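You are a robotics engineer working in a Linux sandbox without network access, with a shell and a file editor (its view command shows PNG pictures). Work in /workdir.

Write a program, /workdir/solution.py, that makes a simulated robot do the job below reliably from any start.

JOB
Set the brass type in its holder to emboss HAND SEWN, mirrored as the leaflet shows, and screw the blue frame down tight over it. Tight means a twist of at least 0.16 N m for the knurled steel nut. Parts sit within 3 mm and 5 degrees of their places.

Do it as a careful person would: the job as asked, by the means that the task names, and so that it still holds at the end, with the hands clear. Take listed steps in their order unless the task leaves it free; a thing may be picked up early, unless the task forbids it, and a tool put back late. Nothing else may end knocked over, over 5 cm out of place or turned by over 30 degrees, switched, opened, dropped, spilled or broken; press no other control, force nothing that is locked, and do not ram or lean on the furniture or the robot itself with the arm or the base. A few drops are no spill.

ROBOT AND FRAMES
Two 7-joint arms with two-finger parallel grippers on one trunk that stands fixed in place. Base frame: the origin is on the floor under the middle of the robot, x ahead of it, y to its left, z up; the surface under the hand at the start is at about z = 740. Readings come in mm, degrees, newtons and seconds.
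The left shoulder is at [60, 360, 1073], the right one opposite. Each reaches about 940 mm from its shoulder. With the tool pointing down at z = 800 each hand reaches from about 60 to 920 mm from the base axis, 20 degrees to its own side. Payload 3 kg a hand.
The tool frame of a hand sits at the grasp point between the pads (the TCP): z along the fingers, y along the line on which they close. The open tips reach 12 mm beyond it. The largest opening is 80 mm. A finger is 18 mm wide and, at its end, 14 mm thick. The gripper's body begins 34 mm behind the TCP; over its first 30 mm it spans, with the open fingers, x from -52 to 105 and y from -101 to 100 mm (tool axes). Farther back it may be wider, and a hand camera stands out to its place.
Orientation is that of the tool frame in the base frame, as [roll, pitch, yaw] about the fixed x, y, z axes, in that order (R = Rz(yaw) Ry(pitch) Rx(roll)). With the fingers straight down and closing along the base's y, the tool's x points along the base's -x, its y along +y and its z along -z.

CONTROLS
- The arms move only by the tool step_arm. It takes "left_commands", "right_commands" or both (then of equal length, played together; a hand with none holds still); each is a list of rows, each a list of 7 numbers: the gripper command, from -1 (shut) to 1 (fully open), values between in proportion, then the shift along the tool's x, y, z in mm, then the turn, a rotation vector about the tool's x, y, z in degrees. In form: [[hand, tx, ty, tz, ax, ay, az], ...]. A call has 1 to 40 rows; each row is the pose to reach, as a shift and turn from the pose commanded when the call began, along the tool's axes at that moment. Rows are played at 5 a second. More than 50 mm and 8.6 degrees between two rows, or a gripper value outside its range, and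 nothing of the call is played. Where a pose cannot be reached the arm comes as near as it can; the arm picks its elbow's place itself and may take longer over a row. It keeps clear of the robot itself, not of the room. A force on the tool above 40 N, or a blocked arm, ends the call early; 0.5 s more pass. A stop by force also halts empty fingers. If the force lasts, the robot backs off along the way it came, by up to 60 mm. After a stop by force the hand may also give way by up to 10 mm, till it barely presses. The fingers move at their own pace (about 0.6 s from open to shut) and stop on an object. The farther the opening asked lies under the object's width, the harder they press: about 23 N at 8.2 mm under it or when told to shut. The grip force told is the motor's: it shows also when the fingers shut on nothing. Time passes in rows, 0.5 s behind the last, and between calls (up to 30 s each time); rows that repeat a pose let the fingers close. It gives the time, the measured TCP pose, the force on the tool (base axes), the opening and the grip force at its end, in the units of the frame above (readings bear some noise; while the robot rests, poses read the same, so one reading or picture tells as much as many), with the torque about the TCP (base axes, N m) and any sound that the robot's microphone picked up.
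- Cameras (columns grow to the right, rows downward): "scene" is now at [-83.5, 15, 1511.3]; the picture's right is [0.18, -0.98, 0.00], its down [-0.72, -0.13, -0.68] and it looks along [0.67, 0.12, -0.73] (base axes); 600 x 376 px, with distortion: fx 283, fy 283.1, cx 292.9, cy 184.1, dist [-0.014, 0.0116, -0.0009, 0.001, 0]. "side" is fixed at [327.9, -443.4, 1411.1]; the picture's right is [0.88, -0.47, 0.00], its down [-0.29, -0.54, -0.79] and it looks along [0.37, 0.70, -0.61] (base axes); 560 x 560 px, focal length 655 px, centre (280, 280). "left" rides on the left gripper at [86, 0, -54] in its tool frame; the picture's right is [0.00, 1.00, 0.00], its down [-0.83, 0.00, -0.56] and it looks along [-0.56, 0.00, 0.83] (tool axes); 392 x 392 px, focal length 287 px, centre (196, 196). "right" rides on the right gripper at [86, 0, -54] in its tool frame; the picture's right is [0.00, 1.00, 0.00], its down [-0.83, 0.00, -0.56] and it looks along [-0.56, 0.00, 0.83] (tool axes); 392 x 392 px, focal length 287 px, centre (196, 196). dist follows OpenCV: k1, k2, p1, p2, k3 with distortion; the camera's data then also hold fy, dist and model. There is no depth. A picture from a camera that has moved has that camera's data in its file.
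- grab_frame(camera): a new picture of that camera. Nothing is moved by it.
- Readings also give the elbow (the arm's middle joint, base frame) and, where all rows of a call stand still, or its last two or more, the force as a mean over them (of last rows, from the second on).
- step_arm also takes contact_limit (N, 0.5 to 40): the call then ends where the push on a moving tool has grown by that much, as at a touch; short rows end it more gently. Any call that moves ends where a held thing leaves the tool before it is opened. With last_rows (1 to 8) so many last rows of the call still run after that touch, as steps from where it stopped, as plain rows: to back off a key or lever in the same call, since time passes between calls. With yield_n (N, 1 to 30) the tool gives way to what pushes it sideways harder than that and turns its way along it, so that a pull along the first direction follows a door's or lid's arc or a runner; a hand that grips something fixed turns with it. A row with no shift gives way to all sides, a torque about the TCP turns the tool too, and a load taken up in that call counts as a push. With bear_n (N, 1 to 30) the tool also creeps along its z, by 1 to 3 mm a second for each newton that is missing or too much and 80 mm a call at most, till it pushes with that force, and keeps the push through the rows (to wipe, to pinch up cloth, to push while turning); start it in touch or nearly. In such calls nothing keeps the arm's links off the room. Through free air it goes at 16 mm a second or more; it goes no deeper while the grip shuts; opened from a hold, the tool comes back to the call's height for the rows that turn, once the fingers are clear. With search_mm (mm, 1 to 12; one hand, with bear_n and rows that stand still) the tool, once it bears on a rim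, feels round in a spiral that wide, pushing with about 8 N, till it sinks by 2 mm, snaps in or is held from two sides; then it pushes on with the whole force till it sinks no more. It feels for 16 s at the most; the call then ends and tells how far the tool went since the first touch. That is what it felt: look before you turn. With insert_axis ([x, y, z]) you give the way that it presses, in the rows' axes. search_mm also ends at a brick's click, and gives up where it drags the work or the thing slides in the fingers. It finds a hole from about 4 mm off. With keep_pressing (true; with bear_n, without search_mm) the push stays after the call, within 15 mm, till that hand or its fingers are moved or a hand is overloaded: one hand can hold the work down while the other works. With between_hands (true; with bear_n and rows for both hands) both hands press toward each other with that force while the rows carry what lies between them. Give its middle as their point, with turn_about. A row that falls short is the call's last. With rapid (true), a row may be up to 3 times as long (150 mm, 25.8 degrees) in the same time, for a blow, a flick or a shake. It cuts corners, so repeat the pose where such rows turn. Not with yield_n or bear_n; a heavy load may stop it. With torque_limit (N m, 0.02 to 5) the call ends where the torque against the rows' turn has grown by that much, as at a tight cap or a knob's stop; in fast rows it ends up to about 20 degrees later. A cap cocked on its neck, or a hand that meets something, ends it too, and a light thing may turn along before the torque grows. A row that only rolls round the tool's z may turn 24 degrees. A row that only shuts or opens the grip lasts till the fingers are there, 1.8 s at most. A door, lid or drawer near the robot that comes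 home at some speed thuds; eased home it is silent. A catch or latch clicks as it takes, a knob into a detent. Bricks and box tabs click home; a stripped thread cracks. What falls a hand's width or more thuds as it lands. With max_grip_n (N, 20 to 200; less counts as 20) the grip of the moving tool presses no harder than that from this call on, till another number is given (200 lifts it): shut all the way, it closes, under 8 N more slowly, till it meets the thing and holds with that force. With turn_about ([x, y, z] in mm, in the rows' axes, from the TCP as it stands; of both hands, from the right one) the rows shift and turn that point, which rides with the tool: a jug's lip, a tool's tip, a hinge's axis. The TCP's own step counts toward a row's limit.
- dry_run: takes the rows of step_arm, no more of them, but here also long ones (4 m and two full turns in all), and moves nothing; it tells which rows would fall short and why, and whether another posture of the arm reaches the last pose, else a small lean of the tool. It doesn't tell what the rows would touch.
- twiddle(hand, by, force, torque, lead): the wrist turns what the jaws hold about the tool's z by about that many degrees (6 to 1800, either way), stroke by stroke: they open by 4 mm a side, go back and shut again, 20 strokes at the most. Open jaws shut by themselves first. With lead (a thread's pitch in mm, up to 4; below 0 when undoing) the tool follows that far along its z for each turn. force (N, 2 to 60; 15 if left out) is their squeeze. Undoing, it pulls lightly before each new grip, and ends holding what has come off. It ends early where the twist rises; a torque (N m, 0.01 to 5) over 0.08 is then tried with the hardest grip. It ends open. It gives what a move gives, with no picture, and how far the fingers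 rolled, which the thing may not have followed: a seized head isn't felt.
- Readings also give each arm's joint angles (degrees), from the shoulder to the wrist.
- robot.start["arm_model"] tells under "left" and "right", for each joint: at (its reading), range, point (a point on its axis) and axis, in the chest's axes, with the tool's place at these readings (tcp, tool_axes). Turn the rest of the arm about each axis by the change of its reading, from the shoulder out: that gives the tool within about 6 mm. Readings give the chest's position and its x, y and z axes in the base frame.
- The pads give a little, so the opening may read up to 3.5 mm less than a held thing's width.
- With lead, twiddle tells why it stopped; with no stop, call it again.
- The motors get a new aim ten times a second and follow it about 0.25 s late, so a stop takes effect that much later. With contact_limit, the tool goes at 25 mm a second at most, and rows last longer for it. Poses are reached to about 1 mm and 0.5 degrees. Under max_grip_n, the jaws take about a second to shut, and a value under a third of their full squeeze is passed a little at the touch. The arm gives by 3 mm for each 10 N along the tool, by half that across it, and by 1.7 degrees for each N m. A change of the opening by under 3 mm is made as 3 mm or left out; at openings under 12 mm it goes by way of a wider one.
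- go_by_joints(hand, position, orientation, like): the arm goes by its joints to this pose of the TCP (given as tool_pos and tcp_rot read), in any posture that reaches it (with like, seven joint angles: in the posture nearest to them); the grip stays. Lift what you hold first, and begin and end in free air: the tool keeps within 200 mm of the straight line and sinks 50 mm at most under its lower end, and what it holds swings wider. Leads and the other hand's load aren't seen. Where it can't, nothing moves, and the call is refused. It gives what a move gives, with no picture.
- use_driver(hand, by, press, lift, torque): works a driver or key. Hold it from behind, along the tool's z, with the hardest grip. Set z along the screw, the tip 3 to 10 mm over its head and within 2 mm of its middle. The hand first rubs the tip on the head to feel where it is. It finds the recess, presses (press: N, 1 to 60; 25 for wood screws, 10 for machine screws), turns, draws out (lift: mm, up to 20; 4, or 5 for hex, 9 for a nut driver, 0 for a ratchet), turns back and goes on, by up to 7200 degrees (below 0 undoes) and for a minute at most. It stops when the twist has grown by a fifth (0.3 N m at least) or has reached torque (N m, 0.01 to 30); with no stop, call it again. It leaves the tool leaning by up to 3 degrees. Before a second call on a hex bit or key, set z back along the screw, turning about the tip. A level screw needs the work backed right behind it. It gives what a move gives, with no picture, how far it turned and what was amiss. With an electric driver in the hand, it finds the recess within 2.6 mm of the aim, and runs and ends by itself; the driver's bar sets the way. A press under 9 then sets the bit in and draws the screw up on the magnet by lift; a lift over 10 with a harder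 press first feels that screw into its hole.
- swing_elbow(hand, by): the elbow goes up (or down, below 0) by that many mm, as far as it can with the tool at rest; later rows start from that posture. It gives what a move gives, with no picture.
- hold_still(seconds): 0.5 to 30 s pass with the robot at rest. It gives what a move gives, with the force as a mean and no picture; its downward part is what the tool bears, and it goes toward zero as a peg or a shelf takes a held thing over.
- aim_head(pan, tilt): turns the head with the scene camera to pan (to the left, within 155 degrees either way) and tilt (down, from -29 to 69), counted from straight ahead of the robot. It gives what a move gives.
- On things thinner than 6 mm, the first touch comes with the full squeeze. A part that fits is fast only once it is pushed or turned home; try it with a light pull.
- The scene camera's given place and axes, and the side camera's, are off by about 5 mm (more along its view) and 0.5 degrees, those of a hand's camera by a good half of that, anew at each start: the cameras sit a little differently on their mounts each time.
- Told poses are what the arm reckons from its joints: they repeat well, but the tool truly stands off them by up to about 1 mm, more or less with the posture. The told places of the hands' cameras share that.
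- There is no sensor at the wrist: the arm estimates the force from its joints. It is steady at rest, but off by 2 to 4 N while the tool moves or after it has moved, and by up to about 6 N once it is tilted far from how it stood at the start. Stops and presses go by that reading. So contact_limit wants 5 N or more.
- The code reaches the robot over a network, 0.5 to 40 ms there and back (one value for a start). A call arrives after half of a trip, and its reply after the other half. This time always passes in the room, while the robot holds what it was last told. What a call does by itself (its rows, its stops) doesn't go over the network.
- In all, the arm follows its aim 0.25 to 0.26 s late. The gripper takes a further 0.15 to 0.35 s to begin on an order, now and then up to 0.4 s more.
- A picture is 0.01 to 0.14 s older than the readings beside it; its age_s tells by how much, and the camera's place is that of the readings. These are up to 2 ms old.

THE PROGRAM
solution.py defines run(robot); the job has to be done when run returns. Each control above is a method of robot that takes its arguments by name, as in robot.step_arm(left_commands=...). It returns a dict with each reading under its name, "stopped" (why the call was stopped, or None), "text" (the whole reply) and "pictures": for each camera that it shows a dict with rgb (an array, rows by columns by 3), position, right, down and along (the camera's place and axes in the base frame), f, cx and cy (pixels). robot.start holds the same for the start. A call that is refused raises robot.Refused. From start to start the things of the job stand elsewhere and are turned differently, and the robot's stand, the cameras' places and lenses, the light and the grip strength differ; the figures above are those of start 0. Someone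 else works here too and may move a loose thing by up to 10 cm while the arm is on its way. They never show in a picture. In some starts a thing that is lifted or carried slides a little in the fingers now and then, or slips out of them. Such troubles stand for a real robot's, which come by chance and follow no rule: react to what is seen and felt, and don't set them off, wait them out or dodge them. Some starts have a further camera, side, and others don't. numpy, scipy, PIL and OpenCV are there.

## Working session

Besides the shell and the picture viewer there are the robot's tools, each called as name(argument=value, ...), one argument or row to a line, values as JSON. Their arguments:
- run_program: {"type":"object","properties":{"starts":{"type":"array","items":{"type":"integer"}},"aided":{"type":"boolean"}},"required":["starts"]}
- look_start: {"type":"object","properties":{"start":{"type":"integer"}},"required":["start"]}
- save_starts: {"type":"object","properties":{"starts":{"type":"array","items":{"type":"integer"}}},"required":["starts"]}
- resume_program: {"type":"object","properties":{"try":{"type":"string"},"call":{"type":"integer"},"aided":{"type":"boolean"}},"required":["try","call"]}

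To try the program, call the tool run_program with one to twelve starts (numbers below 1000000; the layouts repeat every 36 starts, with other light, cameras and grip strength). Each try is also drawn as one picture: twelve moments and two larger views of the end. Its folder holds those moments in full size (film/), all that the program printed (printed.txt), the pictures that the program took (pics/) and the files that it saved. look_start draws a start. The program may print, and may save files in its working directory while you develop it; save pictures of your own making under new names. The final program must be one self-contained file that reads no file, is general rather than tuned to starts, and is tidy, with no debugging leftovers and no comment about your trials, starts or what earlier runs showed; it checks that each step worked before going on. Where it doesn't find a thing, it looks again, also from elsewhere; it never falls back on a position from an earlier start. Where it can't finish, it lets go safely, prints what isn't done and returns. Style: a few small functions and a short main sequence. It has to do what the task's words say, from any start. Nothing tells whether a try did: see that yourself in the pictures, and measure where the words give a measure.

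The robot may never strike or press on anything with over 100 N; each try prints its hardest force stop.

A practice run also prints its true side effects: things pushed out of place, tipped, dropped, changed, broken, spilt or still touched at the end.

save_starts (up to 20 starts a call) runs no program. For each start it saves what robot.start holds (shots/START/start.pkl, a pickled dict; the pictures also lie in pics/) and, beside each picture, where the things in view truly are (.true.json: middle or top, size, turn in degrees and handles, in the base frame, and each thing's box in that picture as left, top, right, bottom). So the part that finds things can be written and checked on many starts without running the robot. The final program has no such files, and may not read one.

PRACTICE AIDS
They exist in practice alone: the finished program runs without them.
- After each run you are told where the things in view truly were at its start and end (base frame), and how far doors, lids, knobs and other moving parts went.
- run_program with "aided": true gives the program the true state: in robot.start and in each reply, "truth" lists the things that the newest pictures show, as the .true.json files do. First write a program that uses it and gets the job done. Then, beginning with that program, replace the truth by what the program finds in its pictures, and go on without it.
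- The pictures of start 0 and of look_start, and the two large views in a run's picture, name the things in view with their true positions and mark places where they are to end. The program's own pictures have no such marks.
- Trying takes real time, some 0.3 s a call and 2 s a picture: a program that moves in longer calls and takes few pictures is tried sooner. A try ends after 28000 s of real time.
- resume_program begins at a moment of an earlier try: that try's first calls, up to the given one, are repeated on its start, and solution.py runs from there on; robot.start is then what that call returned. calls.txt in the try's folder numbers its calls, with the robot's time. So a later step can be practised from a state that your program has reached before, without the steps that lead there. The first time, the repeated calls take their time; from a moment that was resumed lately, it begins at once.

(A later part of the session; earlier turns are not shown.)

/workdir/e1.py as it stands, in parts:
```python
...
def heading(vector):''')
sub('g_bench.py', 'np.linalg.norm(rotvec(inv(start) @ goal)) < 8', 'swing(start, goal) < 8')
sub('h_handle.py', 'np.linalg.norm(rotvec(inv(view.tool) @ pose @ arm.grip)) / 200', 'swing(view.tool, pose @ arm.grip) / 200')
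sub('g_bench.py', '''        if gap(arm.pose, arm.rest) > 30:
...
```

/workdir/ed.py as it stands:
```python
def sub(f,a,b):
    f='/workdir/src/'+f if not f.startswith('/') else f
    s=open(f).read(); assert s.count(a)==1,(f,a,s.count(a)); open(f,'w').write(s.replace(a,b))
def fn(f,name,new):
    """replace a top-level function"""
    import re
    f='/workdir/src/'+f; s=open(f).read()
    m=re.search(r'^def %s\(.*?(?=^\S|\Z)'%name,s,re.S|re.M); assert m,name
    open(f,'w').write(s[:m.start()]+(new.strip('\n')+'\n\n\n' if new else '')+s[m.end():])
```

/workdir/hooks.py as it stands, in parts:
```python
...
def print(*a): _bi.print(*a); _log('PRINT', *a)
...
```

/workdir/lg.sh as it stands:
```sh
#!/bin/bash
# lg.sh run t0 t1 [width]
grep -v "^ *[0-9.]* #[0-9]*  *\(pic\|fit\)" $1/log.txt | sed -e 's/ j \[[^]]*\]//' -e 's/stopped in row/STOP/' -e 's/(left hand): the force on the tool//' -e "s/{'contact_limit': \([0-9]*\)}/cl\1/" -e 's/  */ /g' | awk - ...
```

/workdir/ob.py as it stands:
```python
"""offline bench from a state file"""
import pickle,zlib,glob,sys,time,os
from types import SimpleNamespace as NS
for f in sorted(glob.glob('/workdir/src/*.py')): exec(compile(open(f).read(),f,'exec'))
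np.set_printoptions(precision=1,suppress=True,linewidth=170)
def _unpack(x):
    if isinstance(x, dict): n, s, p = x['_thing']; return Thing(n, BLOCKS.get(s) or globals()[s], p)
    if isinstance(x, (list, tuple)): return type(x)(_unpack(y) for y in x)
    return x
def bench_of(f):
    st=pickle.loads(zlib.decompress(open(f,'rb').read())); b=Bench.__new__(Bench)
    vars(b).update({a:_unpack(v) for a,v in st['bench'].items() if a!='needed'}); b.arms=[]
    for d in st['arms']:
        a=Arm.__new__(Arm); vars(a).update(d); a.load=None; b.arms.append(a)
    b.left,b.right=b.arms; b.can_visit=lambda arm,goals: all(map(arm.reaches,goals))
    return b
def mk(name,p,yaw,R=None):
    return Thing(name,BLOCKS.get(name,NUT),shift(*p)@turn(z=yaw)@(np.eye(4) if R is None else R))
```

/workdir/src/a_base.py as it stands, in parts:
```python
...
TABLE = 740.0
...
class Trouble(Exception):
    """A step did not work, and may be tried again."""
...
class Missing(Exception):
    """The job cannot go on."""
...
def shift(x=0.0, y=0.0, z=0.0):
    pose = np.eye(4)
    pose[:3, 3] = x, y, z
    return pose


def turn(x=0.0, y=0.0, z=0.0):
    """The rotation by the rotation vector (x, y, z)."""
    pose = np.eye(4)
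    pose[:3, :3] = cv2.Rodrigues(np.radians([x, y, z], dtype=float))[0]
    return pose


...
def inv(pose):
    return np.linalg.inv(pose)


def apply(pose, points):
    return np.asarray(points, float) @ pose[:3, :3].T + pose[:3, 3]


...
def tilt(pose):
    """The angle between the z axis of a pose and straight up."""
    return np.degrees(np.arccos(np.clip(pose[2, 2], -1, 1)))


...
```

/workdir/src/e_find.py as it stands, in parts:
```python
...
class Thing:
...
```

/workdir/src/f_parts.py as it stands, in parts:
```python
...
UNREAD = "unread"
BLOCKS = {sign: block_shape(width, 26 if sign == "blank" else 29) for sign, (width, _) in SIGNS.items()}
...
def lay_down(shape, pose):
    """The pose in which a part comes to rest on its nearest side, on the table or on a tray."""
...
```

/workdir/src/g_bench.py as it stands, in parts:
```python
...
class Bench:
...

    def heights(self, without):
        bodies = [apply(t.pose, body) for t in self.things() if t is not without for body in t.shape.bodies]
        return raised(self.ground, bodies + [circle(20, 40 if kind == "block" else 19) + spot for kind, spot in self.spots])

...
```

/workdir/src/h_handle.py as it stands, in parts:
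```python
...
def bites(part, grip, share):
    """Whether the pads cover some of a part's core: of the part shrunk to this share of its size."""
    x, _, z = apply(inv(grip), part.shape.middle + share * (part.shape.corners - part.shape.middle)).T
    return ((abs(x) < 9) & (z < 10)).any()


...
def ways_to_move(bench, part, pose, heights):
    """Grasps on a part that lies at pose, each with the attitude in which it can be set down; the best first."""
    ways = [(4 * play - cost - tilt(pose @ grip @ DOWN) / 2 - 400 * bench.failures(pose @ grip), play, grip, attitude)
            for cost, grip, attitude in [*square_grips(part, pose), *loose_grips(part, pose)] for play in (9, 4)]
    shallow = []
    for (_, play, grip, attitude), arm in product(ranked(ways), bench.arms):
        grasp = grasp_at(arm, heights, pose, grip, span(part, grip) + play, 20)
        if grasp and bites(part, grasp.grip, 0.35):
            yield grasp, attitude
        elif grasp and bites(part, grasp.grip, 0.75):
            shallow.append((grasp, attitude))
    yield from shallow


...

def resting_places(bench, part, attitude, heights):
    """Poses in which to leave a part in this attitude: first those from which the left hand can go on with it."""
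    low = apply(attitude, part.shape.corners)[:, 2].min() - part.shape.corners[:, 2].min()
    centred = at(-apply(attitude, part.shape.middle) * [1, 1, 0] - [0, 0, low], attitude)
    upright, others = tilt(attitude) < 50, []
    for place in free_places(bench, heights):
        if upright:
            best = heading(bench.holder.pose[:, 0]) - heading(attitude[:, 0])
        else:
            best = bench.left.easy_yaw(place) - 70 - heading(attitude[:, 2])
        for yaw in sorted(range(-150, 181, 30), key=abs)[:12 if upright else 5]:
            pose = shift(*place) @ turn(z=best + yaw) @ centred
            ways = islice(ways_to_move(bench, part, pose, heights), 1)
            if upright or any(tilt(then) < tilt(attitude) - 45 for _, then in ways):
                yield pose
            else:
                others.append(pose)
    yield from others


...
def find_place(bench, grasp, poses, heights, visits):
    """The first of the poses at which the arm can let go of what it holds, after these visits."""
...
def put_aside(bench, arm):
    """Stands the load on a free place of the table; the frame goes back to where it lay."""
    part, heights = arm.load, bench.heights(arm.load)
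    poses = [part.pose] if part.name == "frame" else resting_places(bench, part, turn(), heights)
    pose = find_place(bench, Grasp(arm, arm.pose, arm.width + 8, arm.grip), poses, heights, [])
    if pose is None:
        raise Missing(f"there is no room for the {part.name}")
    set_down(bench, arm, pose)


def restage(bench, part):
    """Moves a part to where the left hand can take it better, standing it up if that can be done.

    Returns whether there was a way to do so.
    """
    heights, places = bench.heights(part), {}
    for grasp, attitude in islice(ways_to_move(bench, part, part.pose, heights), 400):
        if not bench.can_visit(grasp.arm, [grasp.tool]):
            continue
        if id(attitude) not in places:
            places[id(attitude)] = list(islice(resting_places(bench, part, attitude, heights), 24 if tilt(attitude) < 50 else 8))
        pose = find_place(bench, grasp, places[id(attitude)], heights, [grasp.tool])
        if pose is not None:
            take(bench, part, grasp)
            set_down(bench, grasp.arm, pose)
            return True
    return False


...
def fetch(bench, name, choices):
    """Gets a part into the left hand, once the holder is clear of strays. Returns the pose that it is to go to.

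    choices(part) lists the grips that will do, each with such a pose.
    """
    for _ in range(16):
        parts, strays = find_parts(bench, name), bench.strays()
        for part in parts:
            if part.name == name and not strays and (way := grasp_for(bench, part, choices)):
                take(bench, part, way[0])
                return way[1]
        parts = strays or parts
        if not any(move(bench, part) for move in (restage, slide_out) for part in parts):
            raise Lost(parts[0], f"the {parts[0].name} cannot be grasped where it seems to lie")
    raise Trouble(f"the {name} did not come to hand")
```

resume_program(
  try="025_start237",
  call=641,
  aided=true,
)

```text
start 237: the program ran to its end; ended at 1380 s after 152 calls; force stops 0; side effects: none; picture: runs/029_start237/film.png
truly, at the start (base frame, mm): type holder middle [675.0, 208.0, 758.0], turned -83.0 degrees; diamond type block middle [694.0, 522.0, 764.0], turned 2.0 degrees; letter n type block middle [663.0, 581.0, 756.0], turned -176.0 degrees; letter w type block middle [425.0, 455.0, 756.0], turned 5.0 degrees; letter e type block middle [451.0, 94.0, 756.0], turned -1.0 degrees; letter s type block middle [741.0, 412.0, 756.0], turned 75.0 degrees; blank space block middle [405.0, 361.0, 753.0], turned 113.0 degrees; letter d type block middle [488.0, -146.0, 749.0], turned -50.0 degrees; letter n type block middle [396.0, 247.0, 756.0], turned -76.0 degrees; letter a type block middle [841.0, -46.0, 756.0], turned 137.0 degrees; letter h type block middle [374.0, 452.0, 756.0], turned 49.0 degrees; diamond type block middle [640.0, -75.0, 764.0], turned -178.0 degrees; blue clamp frame middle [523.0, 218.0, 756.0], turned -100.0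 degrees; knurled steel nut middle [770.0, -134.0, 745.0], turned -4.0 degrees; knurled steel nut middle [402.0, 17.0, 745.0], turned 12.0 degrees; letter b type block middle [545.0, 455.0, 764.0], turned -90.0 degrees
truly, at the end (base frame, mm): type holder middle [672.0, 208.0, 758.0], turned -84.0 degrees; diamond type block middle [634.0, 119.0, 768.0], turned -84.0 degrees; letter n type block middle [617.0, 272.0, 768.0], turned 96.0 degrees; letter w type block middle [619.0, 252.0, 768.0], turned -84.0 degrees; letter e type block middle [622.0, 231.0, 768.0], turned -84.0 degrees; letter s type block middle [623.0, 216.0, 768.0], turned -84.0 degrees; blank space block middle [625.0, 202.0, 765.0], turned 96.0 degrees; letter d type block middle [627.0, 187.0, 768.0], turned -84.0 degrees; letter n type block middle [628.0, 170.0, 768.0], turned 96.0 degrees; letter a type block middle [630.0, 153.0, 768.0], turned -84.0 degrees; letter h type block middle [632.0, 135.0, 768.0], turned 96.0 degrees; diamond type block middle [616.0, 287.0, 768.0], turned 96.0 degrees; blue clamp frame middle [625.0, 203.0, 765.0], turned -84.0 degrees; knurled steel nut middle [611.0, 330.0, 773.0], turned 152.0 degrees; knurled steel nut middle [639.0, 75.0, 773.0], turned -63.0 degrees; bare handle rod middle [565.0, -520.0, 860.0], turned -90.0 degrees
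t 1380.1 calls 793 pics 21 cpu 9
```

resume_program(
  try="025_start238",
  call=695,
  aided=true,
)

```text
start 238: the program ran to its end; ended at 1502 s after 178 calls; force stops 0; side effects: none; picture: runs/030_start238/film.png
truly, at the start (base frame, mm): type holder middle [638.0, 102.0, 758.0], turned -89.0 degrees; diamond type block middle [395.0, 296.0, 756.0], turned -126.0 degrees; letter n type block middle [616.0, 526.0, 756.0], turned 43.0 degrees; letter w type block middle [641.0, 453.0, 759.0], turned -170.0 degrees; letter e type block middle [716.0, -169.0, 760.0], turned 113.0 degrees; letter s type block middle [395.0, 121.0, 756.0], turned 170.0 degrees; blank space block middle [767.0, 367.0, 753.0], turned 12.0 degrees; letter d type block middle [400.0, 27.0, 756.0], turned 93.0 degrees; letter n type block middle [521.0, 411.0, 764.0], turned -60.0 degrees; letter a type block middle [446.0, 143.0, 756.0], turned -71.0 degrees; letter h type block middle [407.0, 398.0, 756.0], turned -61.0 degrees; diamond type block middle [466.0, -103.0, 756.0], turned 38.0 degrees; blue clamp frame middle [515.0, 100.0, 756.0], turned -90.0 degrees; knurled steel nut middle [759.0, -165.0, 745.0], turned -55.0 degrees; knurled steel nut middle [649.0, -228.0, 753.0], turned -143.0 degrees; letter b type block middle [534.0, 360.0, 764.0], turned -91.0 degrees
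truly, at the end (base frame, mm): type holder middle [635.0, 102.0, 758.0], turned -89.0 degrees; diamond type block middle [590.0, 16.0, 768.0], turned -90.0 degrees; letter n type block middle [588.0, 68.0, 768.0], turned 91.0 degrees; letter w type block middle [587.0, 150.0, 768.0], turned -89.0 degrees; letter e type block middle [587.0, 130.0, 768.0], turned -89.0 degrees; letter s type block middle [587.0, 114.0, 768.0], turned -89.0 degrees; blank space block middle [588.0, 100.0, 765.0], turned -89.0 degrees; letter d type block middle [588.0, 85.0, 768.0], turned -89.0 degrees; letter n type block middle [587.0, 171.0, 768.0], turned -89.0 degrees; letter a type block middle [589.0, 50.0, 768.0], turned -89.0 degrees; letter h type block middle [589.0, 32.0, 768.0], turned -89.0 degrees; diamond type block middle [586.0, 186.0, 768.0], turned 91.0 degrees; blue clamp frame middle [588.0, 101.0, 765.0], turned -89.0 degrees; knurled steel nut middle [590.0, -28.0, 773.0], turned -87.0 degrees; knurled steel nut middle [585.0, 229.0, 773.0], turned 120.0 degrees; bare handle rod middle [565.0, -620.0, 860.0], turned -90.0 degrees
t 1502.5 calls 873 pics 29 cpu 15
```

resume_program(
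  try="025_start233",
  call=504,
  aided=true,
)

```text
start 233: the program ran to its end; ended at 1142 s after 154 calls; force stops 0; side effects: none; picture: runs/031_start233/film.png
truly, at the start (base frame, mm): type holder middle [774.0, 152.0, 758.0], turned -91.0 degrees; diamond type block middle [475.0, 505.0, 756.0], turned -140.0 degrees; letter n type block middle [824.0, 336.0, 756.0], turned 175.0 degrees; letter w type block middle [913.0, 429.0, 756.0], turned 106.0 degrees; letter e type block middle [889.0, -109.0, 756.0], turned 47.0 degrees; letter s type block middle [523.0, 491.0, 756.0], turned 125.0 degrees; blank space block middle [425.0, 303.0, 753.0], turned -63.0 degrees; letter d type block middle [601.0, -222.0, 756.0], turned -7.0 degrees; letter n type block middle [698.0, 392.0, 764.0], turned 84.0 degrees; letter a type block middle [505.0, -66.0, 756.0], turned -32.0 degrees; letter h type block middle [514.0, 361.0, 756.0], turned 13.0 degrees; diamond type block middle [837.0, -63.0, 756.0], turned 16.0 degrees; blue clamp frame middle [592.0, 162.0, 756.0], turned -86.0 degrees; knurled steel nut middle [508.0, 220.0, 745.0], turned 110.0 degrees; knurled steel nut middle [770.0, -182.0, 750.0], turned -45.0 degrees; letter m type block middle [619.0, -95.0, 764.0], turned -93.0 degrees
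truly, at the end (base frame, mm): type holder middle [772.0, 151.0, 758.0], turned -91.0 degrees; diamond type block middle [725.0, 237.0, 768.0], turned 89.0 degrees; letter n type block middle [725.0, 221.0, 768.0], turned 89.0 degrees; letter w type block middle [725.0, 201.0, 768.0], turned -91.0 degrees; letter e type block middle [724.0, 180.0, 768.0], turned -91.0 degrees; letter s type block middle [724.0, 165.0, 768.0], turned -91.0 degrees; blank space block middle [724.0, 151.0, 765.0], turned -91.0 degrees; letter d type block middle [724.0, 136.0, 768.0], turned -91.0 degrees; letter n type block middle [723.0, 119.0, 768.0], turned 89.0 degrees; letter a type block middle [723.0, 101.0, 768.0], turned -91.0 degrees; letter h type block middle [723.0, 83.0, 768.0], turned -91.0 degrees; diamond type block middle [723.0, 67.0, 768.0], turned -91.0 degrees; blue clamp frame middle [724.0, 151.0, 765.0], turned -91.0 degrees; knurled steel nut middle [726.0, 280.0, 773.0], turned -114.0 degrees; knurled steel nut middle [722.0, 23.0, 773.0], turned -113.0 degrees; bare handle rod middle [665.0, -570.0, 860.0], turned -90.0 degrees
t 1142.2 calls 658 pics 21 cpu 9
```

```bash
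cd /workdir; grep -E "slide_out|restage|find_block ->| take |set_down|PRINT" runs/026_start236/log.txt | sed 's/  */ /g' | cut -c1-135 | head -24; ./lg.sh runs/026_start236 490 530 150 | grep -A8 slide_out | head -12
```

```text
 480.0 #280 find_block -> unread<[624.4 259.2 6.1] y-52.0 t90.0>
 480.0 #280 restage unread<[624.4 259.2 6.1] y-52.0 t90.0>
 480.0 #282 take unread<[624.4 259.2 6.1] y-52.0 t90.0> G(left <[614.2 267.5 13.2] y-180.0 t180.0> o46)
 493.8 #286 set_down left <[440.3 -42.8 6.3] y-25.3 t90.0>
 506.5 #295 find_block -> unread<[440.1 -42.4 6.1] y-122.9 t90.0>
 506.5 #295 restage -> True
 506.5 #295 restage unread<[440.1 -42.4 6.1] y-122.9 t90.0>
 506.5 #297 take unread<[440.1 -42.4 6.1] y-122.9 t90.0> G(left <[415.7 -37.1 13.2] y167.7 t180.0> o36)
 520.0 #301 set_down left <[440. -36. 6.3] y17.6 t90.0>
 532.2 #310 find_block -> unread<[440. -37.6 6.1] y-174.4 t90.0>
 532.2 #310 restage -> True
 532.2 #310 restage unread<[440. -37.6 6.1] y-174.4 t90.0>
 532.2 #312 take unread<[440. -37.6 6.1] y-174.4 t90.0> G(left <[416.3 -45.4 13.2] y-162.0 t180.0> o36)
 546.5 #316 set_down left <[440. -36. 6.3] y17.6 t90.0>
 557.2 #325 find_block -> unread<[439.5 -36.7 6.2] y60.1 t90.0>
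 557.2 #325 restage -> True
 557.2 #325 restage unread<[439.5 -36.7 6.2] y60.1 t90.0>
 557.2 #327 take unread<[439.5 -36.7 6.2] y60.1 t90.0> G(left <[415.8 -44.7 13.2] y-161.5 t180.0> o36)
 570.4 #331 set_down left <[440. -36. 6.3] y17.6 t90.0>
 580.9 #340 find_block -> unread<[440.5 -36.9 6.2] y61.6 t90.0>
 580.9 #340 restage -> True
 580.9 #340 restage unread<[440.5 -36.9 6.2] y61.6 t90.0>
 580.9 #342 take unread<[440.5 -36.9 6.2] y61.6 t90.0> G(left <[416.8 -45. 13.2] y-161.1 t180.0> o36)
 594.2 #346 set_down left <[440. -36. 6.3] y17.6 t90.0>
```

```bash
cd /workdir && export OMP_NUM_THREADS=1 OPENBLAS_NUM_THREADS=1 && python3 - <<'P'
from ed import *
fn('h_handle.py','bites','''
def bite(part, grip):
    """The area of a pad that a part lies before."""
    outline = cv2.convexHull(np.float32(apply(inv(grip), part.shape.corners)[:, ::2]))
    return cv2.intersectConvexConvex(outline, np.float32([(-9, -9), (9, -9), (9, 12), (-9, 12)]))[0]
''')
sub('h_handle.py','''    shallow = []
''','')
sub('h_handle.py','''        if grasp and bites(part, grasp.grip, 0.35):
            yield grasp, attitude
        elif grasp and bites(part, grasp.grip, 0.75):
            shallow.append((grasp, attitude))
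    yield from shallow
''','''        if grasp and bite(part, grasp.grip) > 65:
            yield grasp, attitude
''')
sub('h_handle.py','def resting_places(bench, part, attitude, heights):','def resting_places(bench, part, attitude):')
sub('h_handle.py','upright, others = tilt(attitude) < 50, []','heights, upright, others = bench.heights(), tilt(attitude) < 50, []')
sub('h_handle.py','resting_places(bench, part, turn(), heights)','resting_places(bench, part, turn())')
sub('h_handle.py','resting_places(bench, part, attitude, heights), 24','resting_places(bench, part, attitude), 24')
sub('g_bench.py','def heights(self, without):','def heights(self, without=None):')
sub('h_handle.py','raise Trouble(f"the {name} did not come to hand")','raise Missing(f"the {name} does not come to hand")')
sub('h_handle.py','for _ in range(16):','for _ in range(18):')
P
cat > t33.py <<'P'
from ob import *
b=bench_of('runs/025_start236/staten275.z'); b.spots=[]; base=list(b.loose)
rng=np.random.default_rng(int(sys.argv[1]))
for sign in ('blank','diamond','E','W')[int(sys.argv[1])::2]:
  for nm,R in (('x',turn(y=90)),('y',turn(x=100)),('top',turn(x=180))):
    for yaw in (0,120,240):
        sh=BLOCKS[sign]; pose=turn(z=yaw)@R; pose=shift(*([480,-30,TABLE+0.3]-apply(pose,sh.middle)*[1,1,0]-[0,0,apply(pose,sh.corners)[:,2].min()]))@pose
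        part=Thing(UNREAD,sh,pose); out=[]; t=time.time()
        for k in range(5):
            b.loose=base+[part]; H=b.heights(part); places={}; done=False
            for g,a in islice(ways_to_move(b,part,part.pose,H),400):
                if id(a) not in places: places[id(a)]=list(islice(resting_places(b,part,a),24 if tilt(a)<50 else 8))
                p=find_place(b,g,places[id(a)],H,[g.tool])
                if p is not None: break
            else: out.append('STUCK'); break
            out.append('%s>%d b%d'%(g.arm.name[0],tilt(a),bite(part,g.grip))); part.pose=lay_down(sh,p)
            if tilt(a)<50: break
        print(sign,nm,yaw,out,'%.0fs'%(time.time()-t),flush=True)
P
(python3 t33.py 0 > /tmp/o0 & python3 t33.py 1 > /tmp/o1; wait); cat /tmp/o0 /tmp/o1 | tr -d "'"
```

```text
blank x 0 [l>0 b77] 0s
blank x 120 [l>0 b77] 0s
blank x 240 [r>0 b77] 0s
blank y 0 [r>0 b104] 0s
blank y 120 [l>19 b196] 0s
blank y 240 [l>0 b104] 0s
blank top 0 [r>100 b366, l>0 b190] 2s
blank top 120 [l>100 b352, l>0 b190] 2s
blank top 240 [l>100 b366, l>0 b190] 2s
E x 0 [l>0 b161] 0s
E x 120 [l>0 b161] 0s
E x 240 [r>0 b161] 0s
E y 0 [r>0 b122] 0s
E y 120 [l>19 b256] 0s
E y 240 [l>0 b122] 0s
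E top 0 [r>100 b375, l>0 b236] 2s
E top 120 [l>100 b374, l>0 b236] 2s
E top 240 [l>100 b375, l>0 b236] 2s
diamond x 0 [l>0 b137] 0s
diamond x 120 [l>0 b137] 0s
diamond x 240 [r>0 b137] 0s
diamond y 0 [r>0 b122] 0s
diamond y 120 [l>19 b256] 0s
diamond y 240 [l>0 b122] 0s
diamond top 0 [r>100 b375, l>0 b236] 2s
diamond top 120 [l>100 b374, l>0 b236] 2s
diamond top 240 [l>100 b375, l>0 b236] 2s
W x 0 [l>0 b274] 0s
W x 120 [l>0 b274] 0s
W x 240 [r>0 b274] 0s
W y 0 [r>0 b122] 0s
W y 120 [l>19 b256] 0s
W y 240 [l>0 b122] 0s
W top 0 [l>90 b367, l>0 b284] 1s
W top 120 [l>90 b367, l>0 b284] 1s
W top 240 [r>90 b367, l>0 b284] 1s
```

```bash
cd /workdir && ls && wc -l src/*.py && cat build.sh && cat hooks.py && grep -c slide_out runs/027_start241/log.txt; ls runs | tail -20
```

```text
ba.py
ba0.pkl
build.sh
c1.png
c2.png
c3.png
c5.png
cases.pkl
collect.py
cr.py
dv.py
e1.py
ed.py
exp1.py
exp2.py
geo.py
glyphs_raw.pkl
hm.py
hooks.py
il.py
jt.py
lg.sh
lib0.py
log.txt
m.png
mkcases.py
mkn.py
mkres.py
mont.py
n25.pkl
ncases.pkl
near.py
nl.sh
nutturn.py
o1.txt
o2.txt
ob.py
ov.py
ov.txt
pics
runs
shots
sl.py
sm.py
solution.py
src
src_bak_021
src_bak_024
start0
t1.py
t10.py
t11.py
t12.py
t13.py
t14.py
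t15.py
t16.py
t17.py
t18.py
t19.py
t2.py
t20.py
t21.py
t22.py
t23.py
t24.py
t25.py
t26.py
t27.py
t28.py
t29.py
t3.py
t30.py
t31.py
t32.py
t33.py
t4.py
t5.py
t6.py
t7.py
t8.py
t9.py
tw.py
v
v.png
v30.png
v31.png
v32.png
v33.png
v34.png
x1.py
  124 src/a_base.py
   77 src/b_view.py
  174 src/c_shapes.py
  103 src/d_arm.py
   74 src/e_find.py
  202 src/f_parts.py
  237 src/g_bench.py
  255 src/h_handle.py
  290 src/i_job.py
 1536 total
cd /workdir; cat src/a_base.py src/b_view.py src/c_shapes.py src/d_arm.py src/e_find.py src/f_parts.py src/g_bench.py src/h_handle.py src/i_job.py | sed 's/^# -------/\n&/' | cat -s > /dev/null
python3 - "$@" <<'P'
import sys,glob,re
s='\n'.join(open(f).read() for f in sorted(glob.glob('src/*.py')))
s=re.sub(r'\n{4,}','\n\n\n',s)
for f in sys.argv[1:]: s+=open(f).read()
open('solution.py','w').write(s); compile(s,'solution.py','exec')
P


# ======== development hooks
import pickle as _pk, time as _time, traceback as _tb, builtins as _bi
np.set_printoptions(precision=1, suppress=True, linewidth=200)
_LOG = open('log.txt', 'w'); _PICS = []; _S = dict(t=0, n=0, truth=[], depth=0)
def _log(*a): _bi.print('%6.1f #%d' % (_S['t'], _S['n']), ' ' * _S['depth'], *a, file=_LOG, flush=True)
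def print(*a): _bi.print(*a); _log('PRINT', *a)
def _fmt(x):
    if isinstance(x, np.ndarray) and x.shape == (4, 4): return '<%s y%.1f t%.1f>' % (x[:3, 3] - [0, 0, TABLE * (x[2, 3] > 500)], heading(x[:, 0]), tilt(x))
    if isinstance(x, Thing): return x.name + _fmt(x.pose)
    if isinstance(x, Grasp): return 'G(%s %s o%.0f)' % (x.arm.name, _fmt(x.tool), x.opening)
    if isinstance(x, (Arm,)): return x.name
    if isinstance(x, (Bench, View, Shape)) or callable(x): return ''
    if isinstance(x, (list, tuple)): return '(' + ' '.join(_fmt(y) for y in x[:4]) + ')'
    if isinstance(x, float): return '%.2f' % x
    if isinstance(x, np.ndarray) and x.ndim > 1: return ''
    return str(x)
class _Robot:
    def __init__(s, r): s._r = r; s.start = r.start; s.Refused = r.Refused
    def __getattr__(s, k):
        def f(**kw):
            try: r = getattr(s._r, k)(**kw)
            except s.Refused as e: _log('REFUSED', k, e); raise
            finally: _S['n'] += 1
            _S['t'] = r.get('time', _S['t']); _S['r'] = r if 'left_tool_pos' in r else _S.get('r')
            if k == 'grab_frame': _S['pic'] = r['pictures'][kw['camera']]; _S['truth'] = r.get('truth', [])
            if k == 'dry_run' and 'fall short' in r['text']: _log('dry:', r['text'].split('(')[-1][:110] if 0 else r['text'][r['text'].find('('):][:130].replace('\n', ' '))
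            if k == 'go_by_joints': _log('UNWIND', kw['hand'], np.array(r[kw['hand'] + '_tool_pos']), np.round(r[kw['hand'] + '_joint angles']), r['stopped'])
            if k == 'step_arm':
                h = 'left' if 'left_commands' in kw else 'right'; o = {a: b for a, b in kw.items() if 'commands' not in a}
                _log('.', h[0], len(kw[h + '_commands']), o or '', np.array(r[h + '_tool_pos']), 'F', np.array(r[h + '_contact_force']), 'Tz', r[h + '_torque'][2], 'w', r[h + '_gripper_width'], r[h + '_grasp_force'], 'j', np.round(r[h + '_joint angles']).astype(int), (r['stopped'] or '')[:130], r.get('sound', ''))
            return r
        return f
def _wrap(name, result=True):
    f = globals()[name]
    def g(*a, **k):
        _log(name, *[_fmt(x) for x in a]); _S['depth'] += 1
        try: r = f(*a, **k)
        finally: _S['depth'] -= 1
        if r is not None and result: _log(name, '->', _fmt(r))
        return r
    globals()[name] = g
for _n in 'survey inspect find_block find_nut look_over restage take set_down check_grip hover lower seated set_block set_frame screw_nut start_nut recover find_holder find_frame find_leaflet twist put_aside slide_out check_row find_holder_again find_fallen_frame'.split(): _wrap(_n)
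_fit = fit
def fit(shape, pose, views, spread, *a, **k):
    r = _fit(shape, pose, views, spread, *a, **k)
    if len(views) == 1 and _PICS:
        near = [t for t in _S['truth'] if np.linalg.norm(np.array(t['centre']) - apply(r[0], shape.middle)) < 12]
        _log('  fit', _fmt(r[0]), 'met %.2f' % r[1], 'moved', (inv(pose) @ r[0])[:3, 3], rotvec(inv(pose) @ r[0]), [(t['name'][:8], t['centre'], t['yaw'], t['tilt']) for t in near])
        _PICS[-1]['fits'].append((shape.points, r[0]))
    return r
import zlib as _zl, base64 as _b64
_RESUME = None; _persist = next_step; _STEP = [-1]
def _shape_name(s):
    return next(k for k, v in {**BLOCKS, 'HOLDER': HOLDER, 'FRAME': FRAME, 'NUT': NUT, 'NUT_RIM': NUT_RIM, 'LEAFLET': LEAFLET}.items() if v is s)
def _pack(x):
    if isinstance(x, Thing): return dict(_thing=(x.name, _shape_name(x.shape), x.pose))
    if isinstance(x, (list, tuple)): return type(x)(_pack(y) for y in x)
    return x
def _unpack(x):
    if isinstance(x, dict): n, s, p = x['_thing']; return Thing(n, BLOCKS.get(s) or globals()[s], p)
    if isinstance(x, (list, tuple)): return type(x)(_unpack(y) for y in x)
    return x
def next_step(bench):
    global _RESUME
    if _RESUME:
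        st = _pk.loads(_zl.decompress(_b64.b64decode(_RESUME))); _RESUME = None; st['bench'].pop('needed', 0)
        _S['n'] = st['n']; vars(bench).update({a: _unpack(b) for a, b in st['bench'].items()})
        for arm, d in zip(bench.arms, st['arms']): vars(arm).update(d)
    k = len(bench.fitted) + (bench.holder is not None)
    st = dict(step=k, n=_S['n'], bench={a: _pack(b) for a, b in vars(bench).items() if a not in ('left', 'right', 'arms', 'outlooks')},
              arms=[{a: b for a, b in vars(arm).items() if a not in ('robot', 'load')} for arm in bench.arms])
    open('state%s.z' % (k if k > _STEP[0] else 'n%d' % _S['n']), 'wb').write(_zl.compress(_pk.dumps(st))); _STEP[0] = max(k, _STEP[0])
    return _persist(bench)
_look = Arm.look
def _lk(self):
    v = _look(self); _PICS.append(dict(_S['pic'], tcp=self.pose, w=self.width, arm=self.name, lens=self.lens, truth=_S['truth'], fits=[], t=_S['t'], n=_S['n'])); _log('pic', len(_PICS) - 1, *[(t['centre'], t['yaw'], t['tilt']) for t in _S['truth'] if 'nut' in t['name'] and np.linalg.norm(np.array(t['centre']) - self.pose[:3, 3]) < 20]); return v
Arm.look = _lk
_run = run
def run(robot):
    t0 = _time.process_time()
    try: _run(_Robot(robot))
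    except Exception: _log(_tb.format_exc()); _bi.print(_tb.format_exc()[-700:])
    _bi.print('t', _S['t'], 'calls', _S['n'], 'pics', len(_PICS), 'cpu', round(_time.process_time() - t0))
    for p in _PICS: p['rgb'] = cv2.imencode('.png', p['rgb'])[1]
    _pk.dump(_PICS, open('pics.pkl', 'wb'))
2
024_start229
024_start231
025_start232
025_start233
025_start234
025_start235
025_start236
025_start237
025_start238
025_start239
025_start240
025_start241
025_start242
025_start243
026_start236
027_start241
028_start243
029_start237
030_start238
031_start233
```

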